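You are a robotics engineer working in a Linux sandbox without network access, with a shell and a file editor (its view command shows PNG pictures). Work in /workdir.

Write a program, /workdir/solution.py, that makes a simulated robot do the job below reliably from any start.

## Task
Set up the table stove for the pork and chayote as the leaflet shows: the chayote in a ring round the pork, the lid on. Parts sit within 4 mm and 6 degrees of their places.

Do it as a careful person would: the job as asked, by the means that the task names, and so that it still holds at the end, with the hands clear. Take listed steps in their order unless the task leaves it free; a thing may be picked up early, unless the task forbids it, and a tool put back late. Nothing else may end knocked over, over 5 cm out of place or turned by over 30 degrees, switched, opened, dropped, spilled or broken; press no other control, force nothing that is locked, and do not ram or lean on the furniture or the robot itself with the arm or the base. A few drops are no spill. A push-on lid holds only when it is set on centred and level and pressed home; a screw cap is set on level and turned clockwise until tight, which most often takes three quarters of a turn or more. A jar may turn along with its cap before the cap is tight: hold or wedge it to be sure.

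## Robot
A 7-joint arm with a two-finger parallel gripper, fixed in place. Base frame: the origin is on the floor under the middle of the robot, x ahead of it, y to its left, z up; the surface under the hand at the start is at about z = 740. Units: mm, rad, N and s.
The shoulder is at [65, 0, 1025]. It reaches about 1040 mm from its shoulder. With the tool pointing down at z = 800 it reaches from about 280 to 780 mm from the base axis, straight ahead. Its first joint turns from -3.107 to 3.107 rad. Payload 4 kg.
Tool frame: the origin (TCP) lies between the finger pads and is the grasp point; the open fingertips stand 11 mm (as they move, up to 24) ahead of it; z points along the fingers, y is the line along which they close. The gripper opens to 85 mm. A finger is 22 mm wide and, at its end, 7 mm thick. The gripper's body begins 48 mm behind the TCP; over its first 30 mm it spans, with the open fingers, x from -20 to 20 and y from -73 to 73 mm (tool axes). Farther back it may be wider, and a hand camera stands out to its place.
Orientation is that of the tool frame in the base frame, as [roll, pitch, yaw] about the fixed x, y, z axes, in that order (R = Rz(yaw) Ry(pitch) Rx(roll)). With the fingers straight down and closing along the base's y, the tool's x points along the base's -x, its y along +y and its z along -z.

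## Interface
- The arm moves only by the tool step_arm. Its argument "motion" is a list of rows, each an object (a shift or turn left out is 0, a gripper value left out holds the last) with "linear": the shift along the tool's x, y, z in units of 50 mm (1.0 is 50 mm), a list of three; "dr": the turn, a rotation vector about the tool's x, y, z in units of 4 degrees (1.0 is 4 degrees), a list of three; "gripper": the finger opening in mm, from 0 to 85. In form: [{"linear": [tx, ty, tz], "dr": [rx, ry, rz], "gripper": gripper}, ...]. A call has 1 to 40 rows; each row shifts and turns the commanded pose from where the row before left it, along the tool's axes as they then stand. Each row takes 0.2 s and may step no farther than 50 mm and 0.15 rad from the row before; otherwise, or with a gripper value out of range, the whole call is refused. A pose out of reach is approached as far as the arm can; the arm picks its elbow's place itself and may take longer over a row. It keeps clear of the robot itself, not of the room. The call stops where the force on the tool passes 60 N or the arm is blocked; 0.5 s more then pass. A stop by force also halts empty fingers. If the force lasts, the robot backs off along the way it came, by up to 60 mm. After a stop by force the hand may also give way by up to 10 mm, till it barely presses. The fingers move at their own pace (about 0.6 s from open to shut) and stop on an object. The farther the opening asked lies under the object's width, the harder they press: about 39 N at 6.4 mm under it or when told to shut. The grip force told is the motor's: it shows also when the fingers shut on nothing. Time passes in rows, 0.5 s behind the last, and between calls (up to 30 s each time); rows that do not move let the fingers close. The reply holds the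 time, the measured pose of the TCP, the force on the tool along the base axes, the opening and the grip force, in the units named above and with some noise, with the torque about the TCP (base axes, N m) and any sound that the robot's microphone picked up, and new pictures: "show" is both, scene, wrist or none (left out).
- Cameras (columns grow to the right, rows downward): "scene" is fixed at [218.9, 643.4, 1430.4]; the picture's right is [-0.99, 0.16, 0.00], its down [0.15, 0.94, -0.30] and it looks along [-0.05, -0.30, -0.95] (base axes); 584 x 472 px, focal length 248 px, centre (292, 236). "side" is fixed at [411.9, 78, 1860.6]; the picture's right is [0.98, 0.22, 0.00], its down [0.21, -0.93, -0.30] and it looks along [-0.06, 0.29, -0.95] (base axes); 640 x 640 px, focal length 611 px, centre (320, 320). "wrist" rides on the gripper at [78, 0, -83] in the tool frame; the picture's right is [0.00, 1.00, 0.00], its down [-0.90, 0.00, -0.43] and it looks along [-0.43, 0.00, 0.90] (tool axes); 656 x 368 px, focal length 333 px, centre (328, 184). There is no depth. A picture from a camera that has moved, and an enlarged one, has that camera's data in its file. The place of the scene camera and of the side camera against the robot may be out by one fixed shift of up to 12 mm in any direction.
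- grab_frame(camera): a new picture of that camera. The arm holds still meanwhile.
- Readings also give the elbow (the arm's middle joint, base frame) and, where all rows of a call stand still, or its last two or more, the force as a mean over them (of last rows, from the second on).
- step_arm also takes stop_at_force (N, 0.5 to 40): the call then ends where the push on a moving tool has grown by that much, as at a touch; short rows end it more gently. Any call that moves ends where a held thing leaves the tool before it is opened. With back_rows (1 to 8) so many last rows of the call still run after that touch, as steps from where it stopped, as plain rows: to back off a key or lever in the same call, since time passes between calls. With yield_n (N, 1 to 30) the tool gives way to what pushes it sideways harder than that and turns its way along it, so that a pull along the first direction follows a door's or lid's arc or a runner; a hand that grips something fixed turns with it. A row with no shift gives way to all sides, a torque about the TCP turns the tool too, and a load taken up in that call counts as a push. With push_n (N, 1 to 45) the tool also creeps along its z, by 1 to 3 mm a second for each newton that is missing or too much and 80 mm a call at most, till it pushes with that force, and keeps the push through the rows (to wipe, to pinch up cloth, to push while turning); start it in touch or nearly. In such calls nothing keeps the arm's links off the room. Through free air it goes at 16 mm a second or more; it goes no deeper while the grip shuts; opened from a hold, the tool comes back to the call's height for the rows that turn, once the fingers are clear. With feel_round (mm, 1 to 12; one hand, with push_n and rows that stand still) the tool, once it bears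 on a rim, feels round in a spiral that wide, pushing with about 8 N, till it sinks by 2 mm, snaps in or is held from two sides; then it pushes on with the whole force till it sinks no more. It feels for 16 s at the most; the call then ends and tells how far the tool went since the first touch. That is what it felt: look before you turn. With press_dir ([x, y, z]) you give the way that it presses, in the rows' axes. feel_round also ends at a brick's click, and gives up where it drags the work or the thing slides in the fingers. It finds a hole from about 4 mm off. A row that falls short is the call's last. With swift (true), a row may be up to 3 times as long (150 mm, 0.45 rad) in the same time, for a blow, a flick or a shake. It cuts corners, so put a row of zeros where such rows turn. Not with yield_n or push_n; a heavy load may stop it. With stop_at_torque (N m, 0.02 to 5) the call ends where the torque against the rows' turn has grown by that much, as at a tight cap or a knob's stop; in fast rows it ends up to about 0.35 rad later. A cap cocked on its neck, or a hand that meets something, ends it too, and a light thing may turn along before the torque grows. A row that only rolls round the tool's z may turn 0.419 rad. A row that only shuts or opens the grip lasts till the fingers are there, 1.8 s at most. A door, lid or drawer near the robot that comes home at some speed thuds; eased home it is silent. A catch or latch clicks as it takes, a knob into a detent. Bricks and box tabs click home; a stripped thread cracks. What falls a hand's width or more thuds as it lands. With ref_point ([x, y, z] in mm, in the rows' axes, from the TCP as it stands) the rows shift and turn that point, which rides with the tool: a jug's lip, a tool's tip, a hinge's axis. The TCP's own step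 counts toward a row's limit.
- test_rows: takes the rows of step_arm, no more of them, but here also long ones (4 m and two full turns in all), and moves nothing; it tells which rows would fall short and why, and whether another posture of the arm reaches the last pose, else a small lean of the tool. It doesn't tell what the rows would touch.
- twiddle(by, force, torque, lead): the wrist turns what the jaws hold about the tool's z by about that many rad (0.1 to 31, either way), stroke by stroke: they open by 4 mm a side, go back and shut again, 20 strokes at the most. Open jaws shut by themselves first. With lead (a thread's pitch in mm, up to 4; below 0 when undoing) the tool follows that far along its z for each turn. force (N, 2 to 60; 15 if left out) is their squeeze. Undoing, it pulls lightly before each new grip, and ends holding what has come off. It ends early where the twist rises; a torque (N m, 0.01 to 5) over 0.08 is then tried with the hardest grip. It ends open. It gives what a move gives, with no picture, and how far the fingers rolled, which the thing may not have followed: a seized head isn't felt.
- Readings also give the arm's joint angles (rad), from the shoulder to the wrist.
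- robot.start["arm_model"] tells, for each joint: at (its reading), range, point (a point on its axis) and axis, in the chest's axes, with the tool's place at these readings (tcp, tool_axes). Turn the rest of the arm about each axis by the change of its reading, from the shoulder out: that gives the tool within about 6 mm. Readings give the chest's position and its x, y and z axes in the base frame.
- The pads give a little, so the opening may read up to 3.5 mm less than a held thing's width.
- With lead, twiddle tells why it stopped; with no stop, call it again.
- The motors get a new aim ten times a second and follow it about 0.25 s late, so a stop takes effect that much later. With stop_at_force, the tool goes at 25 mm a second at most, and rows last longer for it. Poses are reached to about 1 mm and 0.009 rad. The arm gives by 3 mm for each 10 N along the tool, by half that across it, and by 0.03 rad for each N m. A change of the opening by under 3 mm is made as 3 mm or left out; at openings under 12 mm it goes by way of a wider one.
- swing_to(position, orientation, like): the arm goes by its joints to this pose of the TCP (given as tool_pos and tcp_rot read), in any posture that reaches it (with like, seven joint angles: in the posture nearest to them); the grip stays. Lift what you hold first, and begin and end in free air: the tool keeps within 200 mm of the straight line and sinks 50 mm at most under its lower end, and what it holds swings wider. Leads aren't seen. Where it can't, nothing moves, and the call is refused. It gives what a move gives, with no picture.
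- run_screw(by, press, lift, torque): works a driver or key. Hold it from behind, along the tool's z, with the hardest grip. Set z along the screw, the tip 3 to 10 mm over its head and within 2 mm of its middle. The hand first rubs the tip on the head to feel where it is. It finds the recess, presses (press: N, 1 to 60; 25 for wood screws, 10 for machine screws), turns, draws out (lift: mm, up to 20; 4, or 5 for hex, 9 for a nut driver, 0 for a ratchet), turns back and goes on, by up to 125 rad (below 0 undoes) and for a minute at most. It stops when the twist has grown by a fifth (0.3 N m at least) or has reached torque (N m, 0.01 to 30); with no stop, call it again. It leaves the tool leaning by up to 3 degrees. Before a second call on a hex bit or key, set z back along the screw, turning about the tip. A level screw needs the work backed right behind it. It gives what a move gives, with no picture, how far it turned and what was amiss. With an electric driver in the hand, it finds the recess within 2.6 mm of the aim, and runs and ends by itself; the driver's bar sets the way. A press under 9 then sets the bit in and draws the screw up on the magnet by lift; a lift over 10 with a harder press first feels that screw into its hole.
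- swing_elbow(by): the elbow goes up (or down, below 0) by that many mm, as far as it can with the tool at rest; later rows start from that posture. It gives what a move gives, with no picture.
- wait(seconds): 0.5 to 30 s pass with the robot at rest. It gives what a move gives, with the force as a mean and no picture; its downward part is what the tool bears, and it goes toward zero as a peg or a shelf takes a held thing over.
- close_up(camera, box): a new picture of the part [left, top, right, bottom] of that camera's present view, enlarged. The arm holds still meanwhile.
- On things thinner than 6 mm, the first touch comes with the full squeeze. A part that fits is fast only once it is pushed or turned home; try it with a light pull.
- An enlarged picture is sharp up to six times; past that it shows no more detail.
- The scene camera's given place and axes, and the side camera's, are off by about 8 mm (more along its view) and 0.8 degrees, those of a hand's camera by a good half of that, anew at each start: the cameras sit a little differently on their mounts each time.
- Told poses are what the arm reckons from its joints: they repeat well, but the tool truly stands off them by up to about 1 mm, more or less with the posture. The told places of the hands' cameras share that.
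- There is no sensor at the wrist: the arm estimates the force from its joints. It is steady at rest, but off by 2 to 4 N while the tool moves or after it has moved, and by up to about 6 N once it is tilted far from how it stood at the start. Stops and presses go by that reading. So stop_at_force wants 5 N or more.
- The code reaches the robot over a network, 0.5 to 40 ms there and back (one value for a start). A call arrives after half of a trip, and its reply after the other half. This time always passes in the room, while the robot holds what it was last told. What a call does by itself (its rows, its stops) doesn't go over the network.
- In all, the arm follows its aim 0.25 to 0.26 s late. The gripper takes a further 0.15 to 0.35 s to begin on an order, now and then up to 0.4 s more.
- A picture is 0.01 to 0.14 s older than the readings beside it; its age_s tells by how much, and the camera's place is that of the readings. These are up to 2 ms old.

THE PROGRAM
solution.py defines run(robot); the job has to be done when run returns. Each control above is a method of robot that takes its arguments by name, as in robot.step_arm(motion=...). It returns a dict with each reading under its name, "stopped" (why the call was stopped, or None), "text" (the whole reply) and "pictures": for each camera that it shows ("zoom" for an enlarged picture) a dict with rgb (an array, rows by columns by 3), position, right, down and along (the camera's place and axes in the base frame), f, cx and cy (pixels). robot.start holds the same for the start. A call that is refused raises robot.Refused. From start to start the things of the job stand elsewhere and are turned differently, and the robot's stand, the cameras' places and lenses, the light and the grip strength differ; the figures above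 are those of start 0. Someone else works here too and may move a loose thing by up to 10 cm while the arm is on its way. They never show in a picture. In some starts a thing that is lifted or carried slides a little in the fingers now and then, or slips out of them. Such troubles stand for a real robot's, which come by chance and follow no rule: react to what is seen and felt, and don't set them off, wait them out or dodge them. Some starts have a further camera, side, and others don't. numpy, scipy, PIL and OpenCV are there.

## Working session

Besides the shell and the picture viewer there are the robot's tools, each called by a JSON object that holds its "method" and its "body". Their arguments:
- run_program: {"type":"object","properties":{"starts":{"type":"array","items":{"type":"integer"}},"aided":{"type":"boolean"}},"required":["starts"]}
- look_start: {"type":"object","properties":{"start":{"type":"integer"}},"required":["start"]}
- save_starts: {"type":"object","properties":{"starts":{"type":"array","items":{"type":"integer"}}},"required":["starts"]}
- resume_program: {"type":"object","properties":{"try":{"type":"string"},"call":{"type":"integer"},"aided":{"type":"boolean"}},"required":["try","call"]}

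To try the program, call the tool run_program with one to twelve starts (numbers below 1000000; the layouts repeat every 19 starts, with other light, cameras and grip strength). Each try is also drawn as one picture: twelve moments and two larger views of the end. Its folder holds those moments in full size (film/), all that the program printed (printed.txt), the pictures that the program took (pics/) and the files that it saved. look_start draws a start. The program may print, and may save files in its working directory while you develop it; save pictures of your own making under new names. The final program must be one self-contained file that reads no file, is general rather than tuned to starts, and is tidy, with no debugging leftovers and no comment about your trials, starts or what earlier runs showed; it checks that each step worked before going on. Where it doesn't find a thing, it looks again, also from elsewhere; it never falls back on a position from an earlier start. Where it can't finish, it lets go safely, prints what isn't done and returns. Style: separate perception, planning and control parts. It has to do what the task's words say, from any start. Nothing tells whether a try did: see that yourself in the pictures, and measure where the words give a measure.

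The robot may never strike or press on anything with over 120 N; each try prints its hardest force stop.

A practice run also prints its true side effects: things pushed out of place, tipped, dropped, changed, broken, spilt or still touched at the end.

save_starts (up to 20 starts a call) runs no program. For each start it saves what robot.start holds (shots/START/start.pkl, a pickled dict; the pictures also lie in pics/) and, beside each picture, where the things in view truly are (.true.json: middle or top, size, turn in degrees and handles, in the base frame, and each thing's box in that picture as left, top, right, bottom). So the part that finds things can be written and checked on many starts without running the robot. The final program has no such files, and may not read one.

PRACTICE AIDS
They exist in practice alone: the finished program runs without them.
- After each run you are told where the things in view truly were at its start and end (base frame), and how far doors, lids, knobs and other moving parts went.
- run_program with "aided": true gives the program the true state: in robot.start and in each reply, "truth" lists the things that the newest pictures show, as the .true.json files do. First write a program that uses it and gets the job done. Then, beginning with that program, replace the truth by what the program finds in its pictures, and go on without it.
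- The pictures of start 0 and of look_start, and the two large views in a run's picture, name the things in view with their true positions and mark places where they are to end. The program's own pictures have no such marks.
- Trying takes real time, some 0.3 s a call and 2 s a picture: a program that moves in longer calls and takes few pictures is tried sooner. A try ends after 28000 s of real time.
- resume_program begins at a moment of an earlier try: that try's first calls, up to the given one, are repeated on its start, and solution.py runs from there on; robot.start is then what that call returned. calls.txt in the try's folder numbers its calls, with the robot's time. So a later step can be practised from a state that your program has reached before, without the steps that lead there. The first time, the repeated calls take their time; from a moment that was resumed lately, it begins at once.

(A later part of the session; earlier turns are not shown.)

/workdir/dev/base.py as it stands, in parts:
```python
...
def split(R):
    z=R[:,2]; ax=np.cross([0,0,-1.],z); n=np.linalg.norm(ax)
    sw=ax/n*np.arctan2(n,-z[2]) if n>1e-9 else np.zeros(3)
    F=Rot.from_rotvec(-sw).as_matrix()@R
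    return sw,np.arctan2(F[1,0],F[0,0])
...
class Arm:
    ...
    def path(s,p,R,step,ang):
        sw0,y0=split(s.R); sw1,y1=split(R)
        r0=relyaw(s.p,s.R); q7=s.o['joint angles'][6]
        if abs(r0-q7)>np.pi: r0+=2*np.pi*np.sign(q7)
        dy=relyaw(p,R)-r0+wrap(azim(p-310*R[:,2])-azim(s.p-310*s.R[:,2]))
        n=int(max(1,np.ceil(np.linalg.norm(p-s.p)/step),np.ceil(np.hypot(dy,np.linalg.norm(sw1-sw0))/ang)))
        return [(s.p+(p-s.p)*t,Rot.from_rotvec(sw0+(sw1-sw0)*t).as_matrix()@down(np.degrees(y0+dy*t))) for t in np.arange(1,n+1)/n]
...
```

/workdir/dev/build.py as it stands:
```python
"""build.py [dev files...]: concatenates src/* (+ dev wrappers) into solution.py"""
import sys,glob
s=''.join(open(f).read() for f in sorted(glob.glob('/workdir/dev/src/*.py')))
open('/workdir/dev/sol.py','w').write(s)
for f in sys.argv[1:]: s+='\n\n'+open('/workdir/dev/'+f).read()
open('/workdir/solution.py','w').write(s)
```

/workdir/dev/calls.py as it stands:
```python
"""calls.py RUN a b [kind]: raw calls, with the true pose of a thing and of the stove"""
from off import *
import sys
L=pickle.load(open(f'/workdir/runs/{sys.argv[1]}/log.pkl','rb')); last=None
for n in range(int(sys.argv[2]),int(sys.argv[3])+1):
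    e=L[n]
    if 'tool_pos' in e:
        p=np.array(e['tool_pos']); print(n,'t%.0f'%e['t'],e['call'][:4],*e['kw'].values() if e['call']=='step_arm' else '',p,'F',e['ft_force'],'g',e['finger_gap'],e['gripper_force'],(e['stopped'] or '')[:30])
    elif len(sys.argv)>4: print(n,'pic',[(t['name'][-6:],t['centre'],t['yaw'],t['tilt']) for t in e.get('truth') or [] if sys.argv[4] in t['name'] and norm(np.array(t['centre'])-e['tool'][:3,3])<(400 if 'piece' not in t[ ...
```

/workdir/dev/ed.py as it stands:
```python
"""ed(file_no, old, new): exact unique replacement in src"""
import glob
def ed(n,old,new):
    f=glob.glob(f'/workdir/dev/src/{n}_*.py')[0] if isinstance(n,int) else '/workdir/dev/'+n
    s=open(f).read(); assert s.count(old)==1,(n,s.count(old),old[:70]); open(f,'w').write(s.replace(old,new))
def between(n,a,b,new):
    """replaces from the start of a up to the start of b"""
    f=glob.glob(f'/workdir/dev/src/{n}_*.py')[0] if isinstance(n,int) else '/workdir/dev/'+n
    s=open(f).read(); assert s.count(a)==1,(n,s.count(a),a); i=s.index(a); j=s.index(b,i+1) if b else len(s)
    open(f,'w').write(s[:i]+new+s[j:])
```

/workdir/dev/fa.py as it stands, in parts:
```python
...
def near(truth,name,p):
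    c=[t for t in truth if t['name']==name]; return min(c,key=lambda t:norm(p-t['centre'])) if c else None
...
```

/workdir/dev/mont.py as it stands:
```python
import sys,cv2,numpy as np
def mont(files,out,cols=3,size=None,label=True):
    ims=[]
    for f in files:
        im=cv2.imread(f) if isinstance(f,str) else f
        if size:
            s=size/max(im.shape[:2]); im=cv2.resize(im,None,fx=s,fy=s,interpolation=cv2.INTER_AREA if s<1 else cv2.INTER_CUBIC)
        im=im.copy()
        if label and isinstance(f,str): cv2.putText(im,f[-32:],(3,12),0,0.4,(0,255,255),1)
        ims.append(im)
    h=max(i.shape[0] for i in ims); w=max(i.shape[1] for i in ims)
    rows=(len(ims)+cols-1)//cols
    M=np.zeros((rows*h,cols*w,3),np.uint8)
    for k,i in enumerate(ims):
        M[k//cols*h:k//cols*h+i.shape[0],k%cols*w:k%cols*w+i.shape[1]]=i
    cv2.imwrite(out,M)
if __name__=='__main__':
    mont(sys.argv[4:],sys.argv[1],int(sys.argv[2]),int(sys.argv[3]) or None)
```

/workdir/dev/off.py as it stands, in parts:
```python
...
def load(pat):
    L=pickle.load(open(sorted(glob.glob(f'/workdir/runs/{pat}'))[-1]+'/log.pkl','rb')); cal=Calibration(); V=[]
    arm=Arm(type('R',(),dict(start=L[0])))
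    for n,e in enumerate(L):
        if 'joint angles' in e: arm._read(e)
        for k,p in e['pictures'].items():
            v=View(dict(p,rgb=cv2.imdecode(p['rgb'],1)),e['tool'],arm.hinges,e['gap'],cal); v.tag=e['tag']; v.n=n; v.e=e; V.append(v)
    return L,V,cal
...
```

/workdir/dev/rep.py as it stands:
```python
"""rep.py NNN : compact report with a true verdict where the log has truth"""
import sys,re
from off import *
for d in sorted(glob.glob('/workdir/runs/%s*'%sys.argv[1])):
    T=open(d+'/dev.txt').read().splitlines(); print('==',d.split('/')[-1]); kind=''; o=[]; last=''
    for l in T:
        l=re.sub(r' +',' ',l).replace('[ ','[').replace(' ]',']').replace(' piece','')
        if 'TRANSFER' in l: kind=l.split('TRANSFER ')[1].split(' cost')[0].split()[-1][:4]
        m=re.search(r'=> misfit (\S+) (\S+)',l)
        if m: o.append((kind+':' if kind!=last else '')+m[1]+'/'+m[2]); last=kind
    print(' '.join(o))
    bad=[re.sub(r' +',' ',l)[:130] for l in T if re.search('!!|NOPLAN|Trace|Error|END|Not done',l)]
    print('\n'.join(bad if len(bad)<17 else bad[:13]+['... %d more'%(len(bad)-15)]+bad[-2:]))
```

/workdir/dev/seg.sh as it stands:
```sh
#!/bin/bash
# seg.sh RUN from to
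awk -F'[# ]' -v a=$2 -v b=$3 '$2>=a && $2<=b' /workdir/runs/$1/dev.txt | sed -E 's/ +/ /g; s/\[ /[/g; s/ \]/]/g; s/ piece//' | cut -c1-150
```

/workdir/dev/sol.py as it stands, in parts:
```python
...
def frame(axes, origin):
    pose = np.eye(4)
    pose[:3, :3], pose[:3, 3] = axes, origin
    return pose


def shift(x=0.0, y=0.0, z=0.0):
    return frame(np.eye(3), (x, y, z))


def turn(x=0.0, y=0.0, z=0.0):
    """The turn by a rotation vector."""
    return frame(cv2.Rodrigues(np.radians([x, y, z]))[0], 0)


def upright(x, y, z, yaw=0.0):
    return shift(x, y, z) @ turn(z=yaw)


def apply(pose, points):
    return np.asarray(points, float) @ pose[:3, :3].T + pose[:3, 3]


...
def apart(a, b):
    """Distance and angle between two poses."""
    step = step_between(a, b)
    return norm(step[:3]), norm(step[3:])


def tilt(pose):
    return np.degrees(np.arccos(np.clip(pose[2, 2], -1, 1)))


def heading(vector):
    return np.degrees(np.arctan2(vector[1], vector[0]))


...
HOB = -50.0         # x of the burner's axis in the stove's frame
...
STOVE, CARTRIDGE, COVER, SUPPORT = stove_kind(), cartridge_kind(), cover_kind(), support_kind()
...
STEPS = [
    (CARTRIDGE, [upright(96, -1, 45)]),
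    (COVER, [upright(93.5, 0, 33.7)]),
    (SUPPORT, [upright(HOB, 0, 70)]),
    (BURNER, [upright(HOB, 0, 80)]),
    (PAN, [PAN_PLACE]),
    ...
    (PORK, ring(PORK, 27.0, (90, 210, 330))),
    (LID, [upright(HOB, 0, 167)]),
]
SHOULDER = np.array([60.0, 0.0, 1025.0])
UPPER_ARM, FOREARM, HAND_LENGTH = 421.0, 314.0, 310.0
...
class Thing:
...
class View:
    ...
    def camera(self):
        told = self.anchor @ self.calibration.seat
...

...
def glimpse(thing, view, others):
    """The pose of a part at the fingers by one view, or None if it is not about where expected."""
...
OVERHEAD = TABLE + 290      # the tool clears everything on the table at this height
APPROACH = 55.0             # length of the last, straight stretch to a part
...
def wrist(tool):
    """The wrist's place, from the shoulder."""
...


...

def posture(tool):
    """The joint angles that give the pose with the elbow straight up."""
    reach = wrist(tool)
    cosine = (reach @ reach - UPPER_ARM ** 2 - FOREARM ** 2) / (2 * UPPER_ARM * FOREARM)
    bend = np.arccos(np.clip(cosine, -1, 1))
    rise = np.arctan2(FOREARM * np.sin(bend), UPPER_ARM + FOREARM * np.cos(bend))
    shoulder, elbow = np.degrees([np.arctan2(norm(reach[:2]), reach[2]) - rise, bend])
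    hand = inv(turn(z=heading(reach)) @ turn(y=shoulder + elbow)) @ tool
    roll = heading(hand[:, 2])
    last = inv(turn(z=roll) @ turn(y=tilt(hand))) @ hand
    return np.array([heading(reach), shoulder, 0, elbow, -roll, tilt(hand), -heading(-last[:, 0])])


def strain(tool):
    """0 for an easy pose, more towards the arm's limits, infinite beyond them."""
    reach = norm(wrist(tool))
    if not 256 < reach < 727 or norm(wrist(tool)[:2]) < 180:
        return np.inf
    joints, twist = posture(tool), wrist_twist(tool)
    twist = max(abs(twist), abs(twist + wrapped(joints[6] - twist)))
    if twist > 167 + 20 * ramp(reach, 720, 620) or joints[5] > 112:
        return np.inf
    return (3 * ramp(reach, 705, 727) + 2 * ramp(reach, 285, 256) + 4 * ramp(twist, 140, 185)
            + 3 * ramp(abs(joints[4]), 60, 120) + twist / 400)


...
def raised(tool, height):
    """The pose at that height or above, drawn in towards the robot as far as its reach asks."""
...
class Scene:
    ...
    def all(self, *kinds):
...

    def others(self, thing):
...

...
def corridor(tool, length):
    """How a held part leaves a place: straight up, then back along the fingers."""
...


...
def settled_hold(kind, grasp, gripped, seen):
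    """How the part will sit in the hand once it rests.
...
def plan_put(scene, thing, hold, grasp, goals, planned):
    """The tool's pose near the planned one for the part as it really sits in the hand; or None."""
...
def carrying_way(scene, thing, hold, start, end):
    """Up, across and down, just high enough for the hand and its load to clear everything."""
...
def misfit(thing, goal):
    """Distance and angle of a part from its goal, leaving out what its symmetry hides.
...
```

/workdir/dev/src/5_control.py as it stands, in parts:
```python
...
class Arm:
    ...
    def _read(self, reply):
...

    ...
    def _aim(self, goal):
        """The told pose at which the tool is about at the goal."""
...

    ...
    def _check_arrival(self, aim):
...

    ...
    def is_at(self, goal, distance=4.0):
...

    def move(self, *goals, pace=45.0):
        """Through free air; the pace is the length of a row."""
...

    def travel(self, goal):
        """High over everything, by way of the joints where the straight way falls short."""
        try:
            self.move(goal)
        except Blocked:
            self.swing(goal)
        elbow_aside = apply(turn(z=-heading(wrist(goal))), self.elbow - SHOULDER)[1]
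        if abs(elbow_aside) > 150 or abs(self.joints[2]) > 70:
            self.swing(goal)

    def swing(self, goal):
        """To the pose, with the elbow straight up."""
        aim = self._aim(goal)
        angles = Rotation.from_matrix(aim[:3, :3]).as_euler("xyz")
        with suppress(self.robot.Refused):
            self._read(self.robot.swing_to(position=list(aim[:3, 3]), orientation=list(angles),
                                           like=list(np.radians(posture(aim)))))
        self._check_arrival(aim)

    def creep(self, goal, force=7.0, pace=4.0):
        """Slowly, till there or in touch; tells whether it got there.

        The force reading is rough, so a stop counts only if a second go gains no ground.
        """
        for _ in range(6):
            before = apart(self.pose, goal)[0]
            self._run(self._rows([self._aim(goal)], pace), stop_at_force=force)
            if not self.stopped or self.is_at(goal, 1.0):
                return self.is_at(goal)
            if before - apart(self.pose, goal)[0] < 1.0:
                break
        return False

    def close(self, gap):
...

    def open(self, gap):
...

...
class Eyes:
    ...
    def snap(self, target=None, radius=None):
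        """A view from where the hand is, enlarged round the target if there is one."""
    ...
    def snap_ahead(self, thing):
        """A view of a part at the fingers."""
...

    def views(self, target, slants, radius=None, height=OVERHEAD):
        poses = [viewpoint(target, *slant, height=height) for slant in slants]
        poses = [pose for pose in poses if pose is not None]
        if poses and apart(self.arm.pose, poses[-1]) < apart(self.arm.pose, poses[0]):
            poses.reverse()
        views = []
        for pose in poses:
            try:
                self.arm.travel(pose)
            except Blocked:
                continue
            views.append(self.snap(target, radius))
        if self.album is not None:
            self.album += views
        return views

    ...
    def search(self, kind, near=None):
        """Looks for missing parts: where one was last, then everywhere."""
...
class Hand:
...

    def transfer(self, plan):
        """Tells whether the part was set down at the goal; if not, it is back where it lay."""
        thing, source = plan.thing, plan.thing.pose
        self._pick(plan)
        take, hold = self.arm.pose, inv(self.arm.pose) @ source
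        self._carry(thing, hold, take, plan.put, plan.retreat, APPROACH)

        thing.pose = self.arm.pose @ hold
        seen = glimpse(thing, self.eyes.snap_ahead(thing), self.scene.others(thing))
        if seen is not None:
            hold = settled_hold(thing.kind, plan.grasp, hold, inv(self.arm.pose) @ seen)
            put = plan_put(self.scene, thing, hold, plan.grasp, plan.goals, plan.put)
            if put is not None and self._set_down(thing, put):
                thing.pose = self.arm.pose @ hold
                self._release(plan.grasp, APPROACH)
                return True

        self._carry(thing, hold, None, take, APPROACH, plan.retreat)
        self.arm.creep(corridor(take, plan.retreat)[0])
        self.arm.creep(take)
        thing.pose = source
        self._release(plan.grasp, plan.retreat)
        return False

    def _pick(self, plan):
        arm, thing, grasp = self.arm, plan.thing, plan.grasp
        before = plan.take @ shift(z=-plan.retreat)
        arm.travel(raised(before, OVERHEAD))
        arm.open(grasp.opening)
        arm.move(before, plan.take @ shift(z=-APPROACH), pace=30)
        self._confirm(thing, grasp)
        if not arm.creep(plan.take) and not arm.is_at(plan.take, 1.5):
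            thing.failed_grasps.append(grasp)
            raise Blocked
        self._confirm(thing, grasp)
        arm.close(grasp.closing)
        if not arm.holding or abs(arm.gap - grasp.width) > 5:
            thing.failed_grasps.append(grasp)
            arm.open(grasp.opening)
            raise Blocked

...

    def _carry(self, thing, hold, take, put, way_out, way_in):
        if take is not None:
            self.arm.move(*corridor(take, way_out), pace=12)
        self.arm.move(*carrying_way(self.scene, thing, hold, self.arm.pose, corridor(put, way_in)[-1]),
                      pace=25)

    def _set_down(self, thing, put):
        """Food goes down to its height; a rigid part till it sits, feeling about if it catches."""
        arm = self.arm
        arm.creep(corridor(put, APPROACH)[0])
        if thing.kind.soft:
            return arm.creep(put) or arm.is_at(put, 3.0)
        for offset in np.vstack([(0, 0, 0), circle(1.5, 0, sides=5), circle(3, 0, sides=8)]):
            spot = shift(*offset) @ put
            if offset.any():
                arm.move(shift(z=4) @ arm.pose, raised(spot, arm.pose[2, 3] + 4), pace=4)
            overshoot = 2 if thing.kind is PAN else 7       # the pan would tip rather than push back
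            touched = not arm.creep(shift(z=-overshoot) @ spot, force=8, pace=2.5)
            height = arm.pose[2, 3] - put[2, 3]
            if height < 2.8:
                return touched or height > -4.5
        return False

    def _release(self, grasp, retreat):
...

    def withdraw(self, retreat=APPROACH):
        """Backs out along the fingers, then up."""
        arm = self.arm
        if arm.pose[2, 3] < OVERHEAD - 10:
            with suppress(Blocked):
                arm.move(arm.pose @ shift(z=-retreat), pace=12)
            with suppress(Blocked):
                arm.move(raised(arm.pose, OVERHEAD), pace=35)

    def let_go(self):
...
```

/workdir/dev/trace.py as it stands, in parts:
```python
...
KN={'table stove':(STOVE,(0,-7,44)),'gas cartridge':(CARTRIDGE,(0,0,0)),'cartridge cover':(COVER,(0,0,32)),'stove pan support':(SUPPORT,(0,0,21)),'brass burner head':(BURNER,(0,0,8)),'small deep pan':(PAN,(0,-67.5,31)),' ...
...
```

```bash
cd /workdir/dev; python rep.py 018; for r in ../runs/018*; do grep calibrate $r/dev.txt | tail -1 | sed -E 's/ +/ /g'; grep "inspect lid" $r/dev.txt | tail -1;  done
```

```text
== 018_start14
cart:1.0/0.1 cove:1.0/0.2 supp:1.1/0.1 head:0.5/0.0 pan:1.6/0.7 chay:3.8/2.6 0.6/1.2 1.9/2.7 2.5/2.7 2.0/1.7 1.7/1.3 1.2/3.2 0.7/1.5 0.3/2.2 pork:1.5/0.4 0.5/1.7 0.8/0.7 lid:1.0/0.4
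#178 !! glimpse none
#178 !! transfer raised Moved() None None None
#186 !! inspect LOST burner head [] [747.5 255.7 750.2] y0.0 t0.0 ERR [73.7 58.2 0.2] yaw -0.0 tilt 0/0
#186 !! search burner head [747.5 255.7 750.2]
#561 NOPLAN pork piece [267.7 327.7 754.1] y44.1 t33.4 35 0.3s
#582 !! staged True pork piece [384. 360.8 759.3] y-0.3 t0.2
#638 END t 1228.3 cpu 174 pics 225
== 018_start34
cart:0.9/0.2 cove:0.7/0.2 supp:0.6/0.0 head:0.3/0.0 pan:2.4/1.2 chay:1.1/0.4 1.2/1.0 1.1/0.1 1.2/1.3 1.1/0.1 1.0/0.4 1.0/0.5 1.6/1.6 pork:0.5/0.9 0.2/0.8 1.3/0.0 lid:1.3/0.0
#293 NOPLAN chayote piece [247.1 -92.4 753.1] y-93.7 t97.8 35 0.0s
#320 NOPLAN chayote piece [247.1 -92.4 753.1] y-93.7 t97.8 35 0.0s
#349 NOPLAN chayote piece [247.1 -92.4 753.1] y-93.7 t97.8 35 0.0s
#376 NOPLAN chayote piece [247.1 -92.4 753.1] y-93.7 t97.8 35 0.0s
#404 NOPLAN chayote piece [247.1 -92.4 753.1] y-93.7 t97.8 35 0.0s
#443 NOPLAN chayote piece [247.2 -92. 753.6] y-93.4 t96.6 35 0.0s
#464 !! staged True chayote piece [304.2 104.3 764.6] y-153.5 t96.5
#470 NOPLAN chayote piece [306.8 101.1 763.8] y-155.3 t96.9 35 0.1s
#493 !! staged True chayote piece [312.1 179. 765.2] y0.3 t0.2
#636 END t 1269.3 cpu 149 pics 217
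== 018_start35
cart:0.0/0.3 cove:0.4/0.1 supp:0.5/0.3 head:0.3/0.0 pan:1.6/0.7 chay:1.7/1.1 2.6/2.3 1.7/1.2 1.7/2.2 2.0/1.1 2.1/1.1 0.6/2.3 3.0/1.6 1.4/2.1 2.1/0.4 pork:0.0/0.8 0.2/1.3 1.4/0.8 lid:0.9/0.0
#211 NOPLAN pan [571.2 653.6 750.4] y78.8 t0.0 1 0.2s
#227 !! staged True pan [579.1 301.8 852.2] y-169.8 t0.7
#646 END t 1300.5 cpu 174 pics 220
== 018_start5
cart:1.1/0.2 cove:0.5/0.3 supp:0.8/0.6 head:0.8/0.0 pan:0.5/0.2 chay:1.8/0.2 2.0/0.0 2.3/0.6 2.4/1.0 2.0/1.4 1.7/1.0 2.0/0.8 1.5/1.1 pork:0.9/0.5 0.7/0.6 1.7/0.4 lid:0.7/0.0
#224 !! transfer raised Blocked() None 36.0 0.2
#234 !! transfer raised Blocked() None 36.0 0.0
#268 !! transfer raised Blocked() None 30.8 0.1
#487 NOPLAN pork piece [223. 229.6 752.9] y140.9 t41.3 35 0.8s
#574 END t 1195.8 cpu 156 pics 186
#81 calibrate 18 -0.04 [-0.58, 2.4, 1.13, -0.19, -0.17, 0.54, -0.07, 0.07, 0.04, -0.07, 0.05] [425.8 595.4 740. ] y-44.6 t0.0 ERR [1.3 0.1 0. ] yaw 0.4 tilt 0/0
#638  inspect lid [78] [391.9 630.6 908.3] y-0.0 t0.4 
#90 calibrate 18 -0.2 [-0.56, 0.34, -0.21, 0.46, 0.19, -0.36, 0.03, -0.09, -0.06, 0.01, -0.01] [561.2 51.9 740.2] y-91.6 t0.0 ERR [ 1.4 -0.6 0.2] yaw 0.2 tilt 0/0
#636  inspect lid [82] [564.7 101.8 908.2] y28.7 t0.0 
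#82 calibrate 18 -0.05 [1.65, 1.83, -5.37, -0.39, -0.09, -0.54, -0.03, -0.01, 0.03, 0.01, -0.04] [578.2 251.1 739.8] y-89.7 t0.0 ERR [ 0.4 -0.4 -0.2] yaw 0.3 tilt 0/0
#646  inspect lid [72] [578.3 300.9 907.6] y30.0 t0.0 
#74 calibrate 18 -0.5 [1.36, -2.45, -8.98, 0.35, 0.34, -0.5, -0.1, -0.24, 0.21, -0.33, -0.26] [316.8 560.8 739.9] y-41.8 t0.0 ERR [-0. 0.3 -0.1] yaw -0.3 tilt 0/0
#574  inspect lid [80] [279.5 594.9 907.8] y-0.0 t0.0 
```

View /workdir/runs/018_start34/film.png

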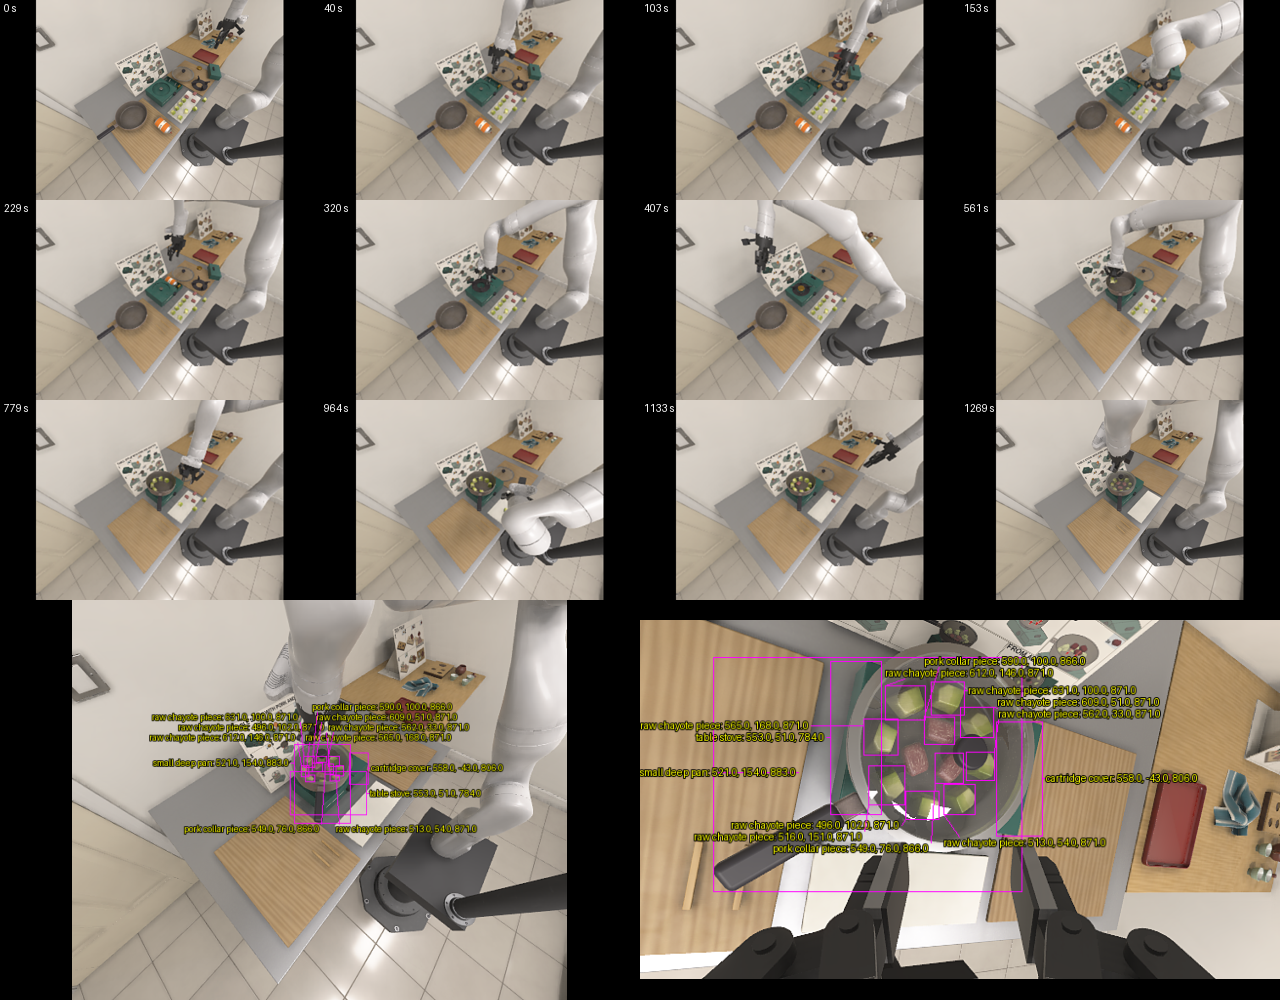

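```bash
cd /workdir/dev; ./seg.sh 018_start5 219 272 | grep -E "TRANSFER|!!"; python calls.py 018_start5 220 226;  python calls.py 018_start5 264 269; python - <<'E'
import pickle,numpy as np
L=pickle.load(open('/workdir/runs/018_start5/log.pkl','rb'))
for n in (221,222,223,224,234,266,268): print(n,np.degrees(L[n].get('joint angles',0)).round(),L[n]['text'][:0] if n not in (224,268) else L[n]['text'][-420:])
E
```

```text
#221 TRANSFER chayote cost 5.9/1.2 w 25.2 open 36 lean 0/9 reach 370/670 [-1.1 -0.8 23.2] 55.0
#224 !! transfer raised Blocked() None 36.0 0.2
#232 TRANSFER chayote cost 5.9/1.2 w 25.2 open 36 lean 0/9 reach 370/670 [-1.1 -0.8 23.2] 55.0
#234 !! transfer raised Blocked() None 36.0 0.0
#241 TRANSFER chayote cost 5.9/1.2 w 25.2 open 36 lean 0/9 reach 370/670 [-1.1 -0.8 23.2] 55.0
#267 TRANSFER chayote cost 5.6/1.0 w 25.3 open 36 lean 5/11 reach 525/659 [-0.9 1.5 23.2] 55.0
#268 !! transfer raised Blocked() None 30.8 0.1
221 t467 step 5 [  77.6  315.8 1030.3] F [0.8, -0.8, -0.5] g 14.0 0.2 
222 t470 step 8 [ 164.3  350.4 1031. ] F [0.7, -3.1, -0.6] g 14.0 0.1 
223 t472 step 1 [ 164.2  350.4 1030.9] F [0.5, -3.3, -0.5] g 36.0 0.1 
224 t472 step 10 [ 163.7  349.8 1011.3] F [1.0, -3.9, -1.8] g 36.0 0.2 
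225 t474 step 6 [ 163.7  349.1 1047.2] F [-0.9, -0.8, -0.1] g 36.0 0.1 
226 t475 step 2 [ 163.6  349.2 1047.2] F [-0.9, -0.8, -0.1] g 36.0 0.2 
265 t557 step 6 [  91.5  359.3 1029.1] F [1.7, -2.0, -0.5] g 30.8 0.0 
267 t560 step 6 [  45.6  394.3 1029.5] F [-0.6, -1.3, -0.4] g 30.8 0.0 
268 t565 step 22 [  71.6  447.  1030.6] F [-0.3, -1.5, -1.3] g 30.8 0.1 
269 t572 step 12 [  60.3  448.1 1030.7] F [1.4, -0.6, -1.7] g 30.8 0.1 
221 [131.  -5.  22. 119.  27.  61. -45.] 
222 [114.  11.  49. 100.  -8.  72. -14.] 
223 [114.  11.  49. 100.  -8.  72. -14.] 
224 [111.  12.  45. 103.  -9.  69. -14.] 1, 0.02]
finger_gap: 36.0
gripper_force: 0.2
joint angles: [1.934, 0.208, 0.791, 1.798, -0.152, 1.203, -0.243]
elbow: [34.0, 87.9, 1435.9]
out of reach, approached as far as the arm can: row 1 (row 1: the arm would meet the robot's body; short by 8.0 mm and 0.0 rad)
joints allow a turn about the tool's z of: [0.0, 0.0]
chest position: [-0.0, 0.0, 1024.9]
chest axes: [[1.0, 0.0, 0.0], [0.0, 1.0, 0.0], [0.0, 0.0, 1.0]]
234 [113.  12.  47. 103.  -9.  69. -14.] 
266 0.0 
268 [101.  11.   8.  99.   8.  58.  54.] .06]
finger_gap: 30.8
gripper_force: 0.1
joint angles: [1.765, 0.199, 0.143, 1.723, 0.141, 1.009, 0.946]
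elbow: [49.0, 83.0, 1437.1]
out of reach, approached as far as the arm can: row 11 (row 11: the arm would meet the robot's body; short by 5.0 mm and 0.105 rad)
joints allow a turn about the tool's z of: [0.873, 0.0]
chest position: [-0.0, 0.0, 1024.9]
chest axes: [[1.0, 0.0, 0.0], [0.0, 1.0, 0.0], [0.0, 0.0, 1.0]]
```

```bash
cd /workdir/dev; python - <<'E'
import pickle,numpy as np,glob,re
from mont import mont
for d in sorted(glob.glob('/workdir/shots/*'),key=lambda s:int(s.split('/')[-1])):
    s=pickle.load(open(d+'/start.pkl','rb')); print(d.split('/')[-1],np.round(s['pictures']['scene']['position']).astype(int).tolist(),'S' if 'side' in s['pictures'] else '',end=' | ')
print()
for d in sorted(glob.glob('/workdir/runs/01[5-8]*')):
    L=pickle.load(open(d+'/log.pkl','rb'))
    ev=[(n,re.search(r'row \d+: ([^;]*)',e['text'])[1][-22:],[int(x) for x in e['elbow']]) for n,e in enumerate(L) if 'out of reach' in e['text']]
    print(d[-11:],np.round(L[0]['pictures']['wrist']['position'][:0]),ev, open(d+'/dev.txt').read().count('REFUSED'))
f=glob.glob('/workdir/shots/5/pics/*.png'); print(f)
mont([x for x in f if 'wrist' not in x]+['/workdir/start0/pics/000_side.png'],'/tmp/a.png',3,500)
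E
```

```text
0 [219, 643, 1430] S | 1 [55, 493, 1431] S | 2 [398, 644, 1431] S | 3 [395, 641, 1432] S | 4 [395, 498, 1430] S | 5 [55, 645, 1431] S | 6 [220, 644, 1430] S | 7 [60, 647, 1432] S | 8 [222, 641, 1431] S | 9 [52, 642, 1431] S | 10 [220, 645, 1430] S | 11 [397, 644, 1431] S | 12 [221, 646, 1430] S | 13 [219, 494, 1430] S | 14 [395, 640, 1432] S | 15 [222, 638, 1433] S | 16 [231, 496, 1273] S | 17 [230, 640, 1434] S | 18 [219, 644, 1430] S | 
/015_start1 [] [(338, 'pose from this posture', [75, 7, 1445]), (510, 'pose from this posture', [74, -1, 1445])] 0
015_start14 [] [(227, " meet the robot's body", [68, 16, 1445])] 1
016_start14 [] [] 1
016_start15 [] [] 0
016_start16 [] [] 0
/016_start8 [] [(55, " meet the robot's body", [-19, -57, 1433]), (56, " meet the robot's body", [-19, -57, 1434]), (193, " meet the robot's body", [-46, 289, 1311])] 4
017_start10 [] [(48, " meet the robot's body", [208, 152, 1387]), (57, " meet the robot's body", [20, -54, 1440]), (72, " meet the robot's body", [201, 88, 1411]), (88, " meet the robot's body", [31, -37, 1443]), (193, 'pose from this posture', [54, -6, 1445]), (222, " meet the robot's body", [-44, 280, 1321]), (240, " meet the robot's body", [125, 28, 1440]), (249, " meet the robot's body", [114, -11, 1442]), (250, " meet the robot's body", [59, 11, 1446]), (268, " meet the robot's body", [118, 27, 1441]), (277, " meet the robot's body", [-6, -83, 1431]), (333, " meet the robot's body", [42, -64, 1440]), (360, " meet the robot's body", [87, -24, 1444]), (361, " meet the robot's body", [47, 44, 1443]), (416, " meet the robot's body", [80, -26, 1444]), (581, " meet the robot's body", [81, -37, 1442])] 11
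/017_start2 [] [] 1
017_start34 [] [(454, '(1 is at the shoulder)', [350, 198, 1256])] 3
017_start35 [] [] 1
/017_start5 [] [(120, " meet the robot's body", [85, -22, 1444]), (121, " meet the robot's body", [85, -22, 1444]), (131, " meet the robot's body", [77, -31, 1444]), (132, " meet the robot's body", [77, -31, 1444]), (133, " meet the robot's body", [75, -38, 1444]), (138, " meet the robot's body", [121, 67, 1436]), (211, " meet the robot's body", [77, -14, 1444]), (212, " meet the robot's body", [57, 16, 1445])] 12
/017_start7 [] [(216, 'pose from this posture', [63, -5, 1445])] 1
018_start14 [] [] 1
018_start34 [] [(429, '(1 is at the shoulder)', [354, 197, 1251])] 0
018_start35 [] [] 0
/018_start5 [] [(45, " meet the robot's body", [86, -26, 1444]), (46, " meet the robot's body", [85, -27, 1444]), (56, " meet the robot's body", [74, -11, 1445]), (57, " meet the robot's body", [74, -12, 1445]), (194, " meet the robot's body", [-47, 274, 1326]), (212, " meet the robot's body", [115, 69, 1435]), (221, " meet the robot's body", [88, -23, 1443]), (224, " meet the robot's body", [34, 87, 1435]), (225, " meet the robot's body", [29, 76, 1437]), (227, " meet the robot's body", [29, 77, 1436]), (232, " meet the robot's body", [85, -24, 1444]), (234, " meet the robot's body", [31, 87, 1435]), (235, " meet the robot's body", [34, 76, 1438]), (241, " meet the robot's body", [27, -50, 1441]), (267, " meet the robot's body", [71, -13, 1444]), (268, " meet the robot's body", [49, 83, 1437]), (269, " meet the robot's body", [43, 86, 1436]), (300, " meet the robot's body", [22, -51, 1440]), (356, " meet the robot's body", [-5, -83, 1432]), (384, " meet the robot's body", [-52, -69, 1423])] 17
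['/workdir/shots/5/pics/000_scene.png', '/workdir/shots/5/pics/000_wrist.png', '/workdir/shots/5/pics/000_side.png']
```

View /tmp/a.png

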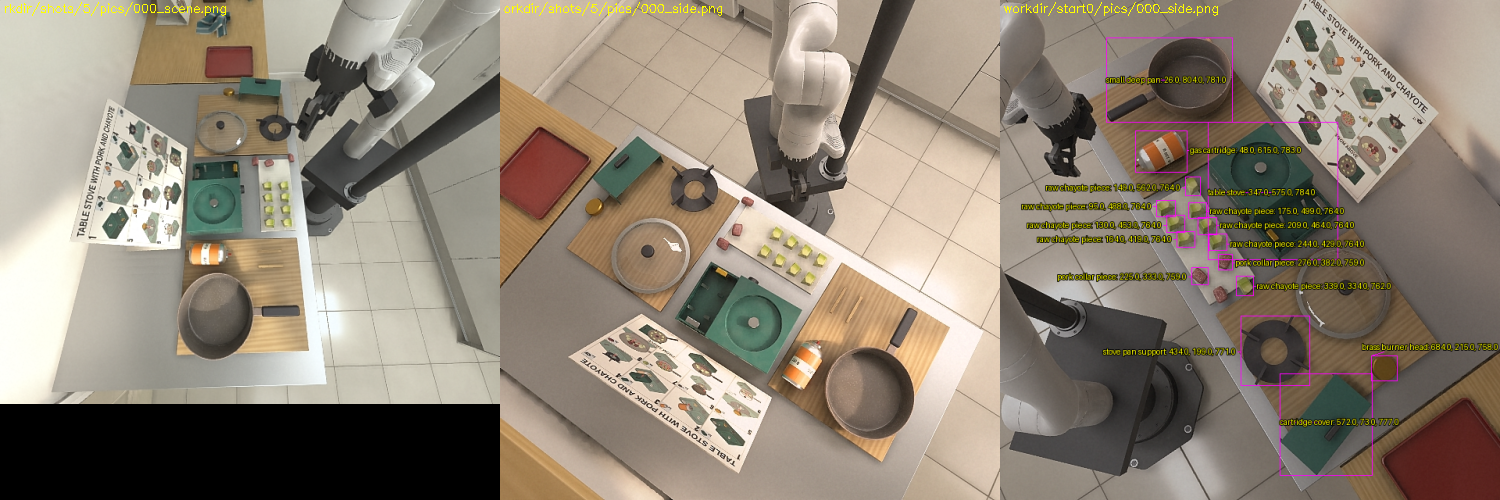

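```bash
cd /workdir/dev; cat > t3.py <<'E'
from off import *
import re
def ground(s,cam,u,z):
    p=pickle.load(open(f'/workdir/shots/{s}/start.pkl','rb'))['pictures'][cam]; d=np.array(p['along'])+(u[0]-p['cx'])/p['f']*np.array(p['right'])+(u[1]-p['cy'])/p['f']*np.array(p['down']); o=np.array(p['position']); return o+d*(z-o[2])/d[2]
print(ground(5,'side',(333*1.28,168*1.28),745),ground(0,'side',(66*1.28,316*1.28),745))
for pat in ('018_start5','017_start10','016_start8'):
    L=pickle.load(open(f'/workdir/runs/{pat}/log.pkl','rb')); k=0; last=-9
    for n,e in enumerate(L):
        if "robot's body" in e['text'] and n>last+3 and k<8: last=n; k+=1; print(n,e['tag'][:9],'tool',e['tool'][:3,3].round(),'wr',(wrist(e['tool'])+SHOULDER).round(),'el',np.round(e['elbow']),np.degrees(e['joint angles']).round().astype(int).tolist(),re.search('short by [^)]*',e['text'])[0][9:])
E
python t3.py | sed -E 's/ +/ /g; s/\.( |\])/\1/g'; grep -h REFUSED ../runs/01[78]*/dev.txt | cut -c1-200 | sed -E 's/[0-9.]+/N/g' | sort | uniq -c
```

```text
[-57.5 177.3 745 ] [-49.6 164.5 745 ]
45 inspect_f tool [ 79 313 1030] wr [ -17 241 1316] el [ 86 -26 1444] [126, -5, 17, 119, 27, 61, -45] 35.0 mm and 0.122 rad
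56 inspect_f tool [ 46 393 1030] wr [ -14 251 1299] el [ 74 -12 1445] [122, -3, 15, 120, 29, 42, -38] 10.0 mm and 0.035 rad
194 inspect tool [-170 632 1127] wr [-290 471 1364] el [ -47 274 1326] [113, 45, -40, 45, 67, 93, -38] 10.0 mm and 0.017 rad
212 inspect tool [ 100 489 1203] wr [ -9 358 1461] el [ 115 70 1436] [57, 13, -56, 78, 40, 79, -36] 39.0 mm and 0.105 rad
221 inspect_f tool [ 78 316 1030] wr [ -18 244 1316] el [ 88 -23 1444] [131, -5, 22, 119, 27, 61, -45] 35.0 mm and 0.122 rad
225 start tool [ 164 349 1047] wr [ 162 351 1357] el [ 30 77 1438] [117, 11, 52, 98, -8, 75, -14] 8.0 mm and 0.0 rad
232 inspect_f tool [ 79 316 1030] wr [ -17 243 1316] el [ 86 -24 1444] [128, -5, 19, 119, 27, 61, -45] 35.0 mm and 0.122 rad
241 inspect_f tool [ 89 312 1030] wr [ 4 237 1319] el [ 27 -51 1441] [50, -8, -45, 118, 15, 55, -27] 12.0 mm and 0.035 rad
48 inspect_f tool [ 8 354 1030] wr [ -80 246 1307] el [ 209 153 1387] [49, 31, -101, 114, 57, 85, -78] 24.0 mm and 0.087 rad
57 inspect_f tool [ 110 292 1030] wr [ 8 234 1317] el [ 20 -54 1440] [47, -9, -47, 119, 17, 58, -34] 36.0 mm and 0.122 rad
72 inspect_f tool [ 92 265 1031] wr [ -48 252 1308] el [ 201 89 1411] [37, 24, -99, 116, 42, 91, -87] 27.0 mm and 0.087 rad
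88 inspect tool [ 17 411 1029] wr [ 4 230 1280] el [ 31 -37 1443] [43, -6, -55, 125, 7, 24, -11] 7.0 mm and 0.017 rad
222 inspect tool [-163 619 1130] wr [-284 476 1377] el [ -44 281 1321] [112, 46, -44, 42, 68, 98, -36] 9.0 mm and 0.017 rad
240 inspect tool [ 127 448 1200] wr [ 19 323 1463] el [ 126 28 1440] [32, 10, -78, 84, 38, 78, -37] 9.0 mm and 0.035 rad
249 inspect tool [ 139 432 1203] wr [ 44 294 1464] el [ 115 -11 1442] [160, -8, 58, 91, 31, 72, -32] 11.0 mm and 0.035 rad
268 inspect tool [ 126 449 1200] wr [ 21 325 1464] el [ 118 27 1441] [34, 9, -74, 83, 36, 77, -35] 11.0 mm and 0.035 rad
55 inspect_f tool [ 119 383 1030] wr [ 21 201 1260] el [ -20 -58 1434] [31, -13, -56, 131, 24, 20, -35] 25.0 mm and 0.087 rad
193 inspect tool [-109 689 1128] wr [-234 535 1367] el [ -47 289 1311] [111, 47, -26, 35, 57, 88, -30] 18.0 mm and 0.052 rad
     47 REFUSED swing_to it found no way there; nothing moved
```

```bash
cd /workdir/dev; cat > /tmp/e.py <<'E'
import sys; sys.path.insert(0,'/workdir/dev')
from ed import *
ed(2,'upright(HOB, 0, 167)','upright(HOB, 0, 168)')
between(4,'def posture(tool):','def strain','''def posture(tool, swivel=0.0):
    """The joint angles for the pose, with the elbow that far to the right of straight up."""
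    def twist_bend_twist(link):
        first, bend = heading(link[:, 2]), tilt(link)
        return first, bend, heading((inv(turn(z=first) @ turn(y=bend)) @ link)[:, 0])

    reach = wrist(tool)
    cosine = (reach @ reach - UPPER_ARM ** 2 - FOREARM ** 2) / (2 * UPPER_ARM * FOREARM)
    bend = np.arccos(np.clip(cosine, -1, 1))
    rise = np.arctan2(FOREARM * np.sin(bend), UPPER_ARM + FOREARM * np.cos(bend))
    shoulder, elbow = np.degrees([np.arctan2(norm(reach[:2]), reach[2]) - rise, bend])
    upper_arm = turn(*swivel * reach / norm(reach)) @ turn(z=heading(reach)) @ turn(y=shoulder)
    first = twist_bend_twist(upper_arm) if swivel else (heading(reach), shoulder, 0)
    last = twist_bend_twist(inv(upper_arm @ turn(y=elbow)) @ tool @ turn(z=180))
    return np.array([*first, elbow, *last]) * (1, 1, -1, 1, -1, 1, -1)


''')
between(5,'    def travel(self, goal):','    def creep','''    def travel(self, goal):
        """High over everything, by way of the joints where the straight way falls short.

        It ends with the elbow up, and leaning away from the scene camera's mast if that is near.
        """
        mast_side = np.sign(self.robot.start["pictures"]["scene"]["position"][1])
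        bearing = heading(wrist(goal))
        swivel = 22 * mast_side if bearing * mast_side > 65 else 0
        try:
            self.move(goal)
        except Blocked:
            self.swing(goal, swivel)
        aside = apply(turn(z=-bearing), self.elbow - SHOULDER)[1]
        wound_up = abs(self.joints[0]) > 140 or abs(self.joints[2]) > (125 if swivel else 70)
        if wound_up or abs(aside + 3 * swivel) > 150 or (swivel and aside * mast_side > -20):
            self.swing(goal, swivel)

    def swing(self, goal, swivel=0.0):
        aim = self._aim(goal)
        angles = Rotation.from_matrix(aim[:3, :3]).as_euler("xyz")
        with suppress(self.robot.Refused):
            self._read(self.robot.swing_to(position=list(aim[:3, 3]), orientation=list(angles),
                                           like=list(np.radians(posture(aim, swivel)))))
        self._check_arrival(aim)

''')
between(5,'''            try:
                self.arm.travel(pose)''','        if self.album is not None','''            with suppress(Blocked):
                self.arm.travel(pose)
            if np.less(apart(self.arm.pose, pose), (70, 15)).all():
                views.append(self.snap(target, radius))
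''')
between(5,'    def transfer(self, plan):','    def _carry(','''    def transfer(self, plan):
        """Tells whether the part was set down at the goal; if not, it is back where it lay."""
        thing, source = plan.thing, plan.thing.pose
        thing.failed_grasps.append(plan.grasp)
        self._pick(plan)
        take, hold = self.arm.pose, inv(self.arm.pose) @ source
        with suppress(Blocked):
            self.arm.move(*corridor(take, plan.retreat), pace=12)
            self._carry(thing, hold, plan.put, APPROACH)
            if self._place(plan, hold):
                thing.failed_grasps.clear()
                return True

        self._carry(thing, hold, take, plan.retreat)
        self.arm.creep(corridor(take, plan.retreat)[0])
        self.arm.creep(take)
        thing.pose = source
        self._release(plan.grasp, plan.retreat)
        return False

    def _pick(self, plan):
        arm, thing, grasp = self.arm, plan.thing, plan.grasp
        before = plan.take @ shift(z=-plan.retreat)
        arm.travel(raised(before, OVERHEAD))
        arm.open(grasp.opening)
        arm.move(before, plan.take @ shift(z=-APPROACH), pace=30)
        self._confirm(thing, grasp)
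        if not arm.creep(plan.take) and not arm.is_at(plan.take, 1.5):
            raise Blocked
        self._confirm(thing, grasp)
        arm.close(grasp.closing)
        if not arm.holding or abs(arm.gap - grasp.width) > 5:
            arm.open(grasp.opening)
            raise Blocked

    def _confirm(self, thing, grasp):
        """Checks that the spot to be gripped is where it was measured."""
        view = self.eyes.snap_ahead(thing)
        seen = glimpse(thing, view, self.scene.others(thing))
        if seen is None:
            raise Moved
        drift = (apply(seen, grasp.spot) - apply(thing.pose, grasp.spot)) @ view.camera[:3, :3]
        if norm(drift * (1, 1, 0.3)) > 2 + len(thing.failed_grasps):
            raise Moved

    def _place(self, plan, hold):
        """Looks how the part sits in the hand, and sets it down accordingly."""
        thing = plan.thing
        thing.pose = self.arm.pose @ hold
        seen = glimpse(thing, self.eyes.snap_ahead(thing), self.scene.others(thing))
        if seen is None:
            return False
        hold = settled_hold(thing.kind, plan.grasp, hold, inv(self.arm.pose) @ seen)
        put = plan_put(self.scene, thing, hold, plan.grasp, plan.goals, plan.put)
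        if put is None or not self._set_down(thing, put):
            return False
        thing.pose = self.arm.pose @ hold
        self._release(plan.grasp, APPROACH)
        return True

''')
between(5,'    def _carry(','    def _set_down','''    def _carry(self, thing, hold, put, way_in):
        above = corridor(put, way_in)[-1]
        self.arm.move(*carrying_way(self.scene, thing, hold, self.arm.pose, above), pace=25)

''')
E
python /tmp/e.py; python build.py logwrap.py trace.py; cat > t3.py <<'E'
from off import *
L=pickle.load(open('/workdir/runs/018_start5/log.pkl','rb')); am=L[0]['arm_model']
def fk(q):
    T=shift(0,0,1025); el=None
    for k,(p,a,d) in enumerate(zip(np.array(am['point']),np.array(am['axis']),q-np.degrees(am['at']))):
        if k==3: el=apply(T,p)
        T=T@shift(*p)@turn(*a*d)@shift(*-p)
    return T@frame(np.array(am['tool_axes']).T,am['tcp']),el
for n in (221,224,194):
    for s in (0,22):
        q=posture(L[n]['tool'],s); T,el=fk(q); print(q,np.round(apart(T,L[n]['tool']),1),el)
E
python t3.py
```

```text
[107.7  -4.2  -0.  118.3  24.8  60.4 -42.9] [1.7 0. ] [  74.4  -27.5 1444.6]
[  10.6   15.6 -113.3  118.3   39.4   71.7  -62.4] [20.9  0. ] [ 168.3    5.7 1431.8]
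[ 73.8  10.2  -0.  101.8   0.4  68.1 -25. ] [1.6 0. ] [  86.    70.3 1439. ]
[ 24.2  18.7 -65.1 101.8  18.3  71.3 -45.2] [13.3  0. ] [ 181.8   44.7 1425.4]
[126.6  40.4  -0.   46.2  38.7  81.9 -29.8] [1.7 0. ] [ -98.4  222.4 1345.2]
[115.8  42.3 -28.8  46.2  58.9  89.3 -36.3] [6.1 0. ] [ -56.8  255.4 1338.4]
```

```bash
cd /workdir/dev; cat >> rep.py <<'E'
    L=pickle.load(open(d+'/log.pkl','rb')); tr=[e['truth'] for e in L if e.get('truth') and e['truth'][0]['name']=='table stove']
    if tr:
        tr=max(tr[-3:],key=len); P={}
        for t in tr:
            if t['name'] in KN: k,c=KN[t['name']]; P.setdefault(k,[]).append(upright(*t['centre'],t['yaw'])@shift(*-np.array(c)))
        o=[]
        for k,gs in STEPS:
            m=[min(misfit(Thing(k,p),P[STOVE][0]@g) for g in gs) for p in P.get(k,[])]
            if m: o.append('%s %.1f/%.0f'%(k.name.replace(' piece','')[-4:],*np.max(m,0)))
        print('   TRUE worst:',*o,'| reach events',sum('out of reach' in e['text'] for e in L))
E
sed -i "s/'!!|NOPLAN|Trace/'!!|Trace/" rep.py; python rep.py 018 | grep TRUE; rm -rf ../runs/00*/pics ../runs/01*/pics
```

```text
   TRUE worst: idge 1.9/0 over 1.5/0 port 1.4/0 head 0.5/0 pan 1.4/0 yote 3.1/3 pork 2.7/2 | reach events 0
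   TRUE worst: idge 0.4/0 over 1.3/0 port 0.8/0 head 0.8/0 pan 0.8/0 yote 2.6/1 pork 2.4/0 | reach events 1
   TRUE worst: idge 1.0/0 over 1.1/0 port 0.0/0 head 0.0/0 pan 0.9/0 yote 2.6/2 pork 1.0/1 | reach events 0
   TRUE worst: idge 0.9/0 over 1.3/0 port 1.4/0 head 0.6/0 pan 1.5/0 yote 2.5/2 pork 1.3/1 | reach events 20
```

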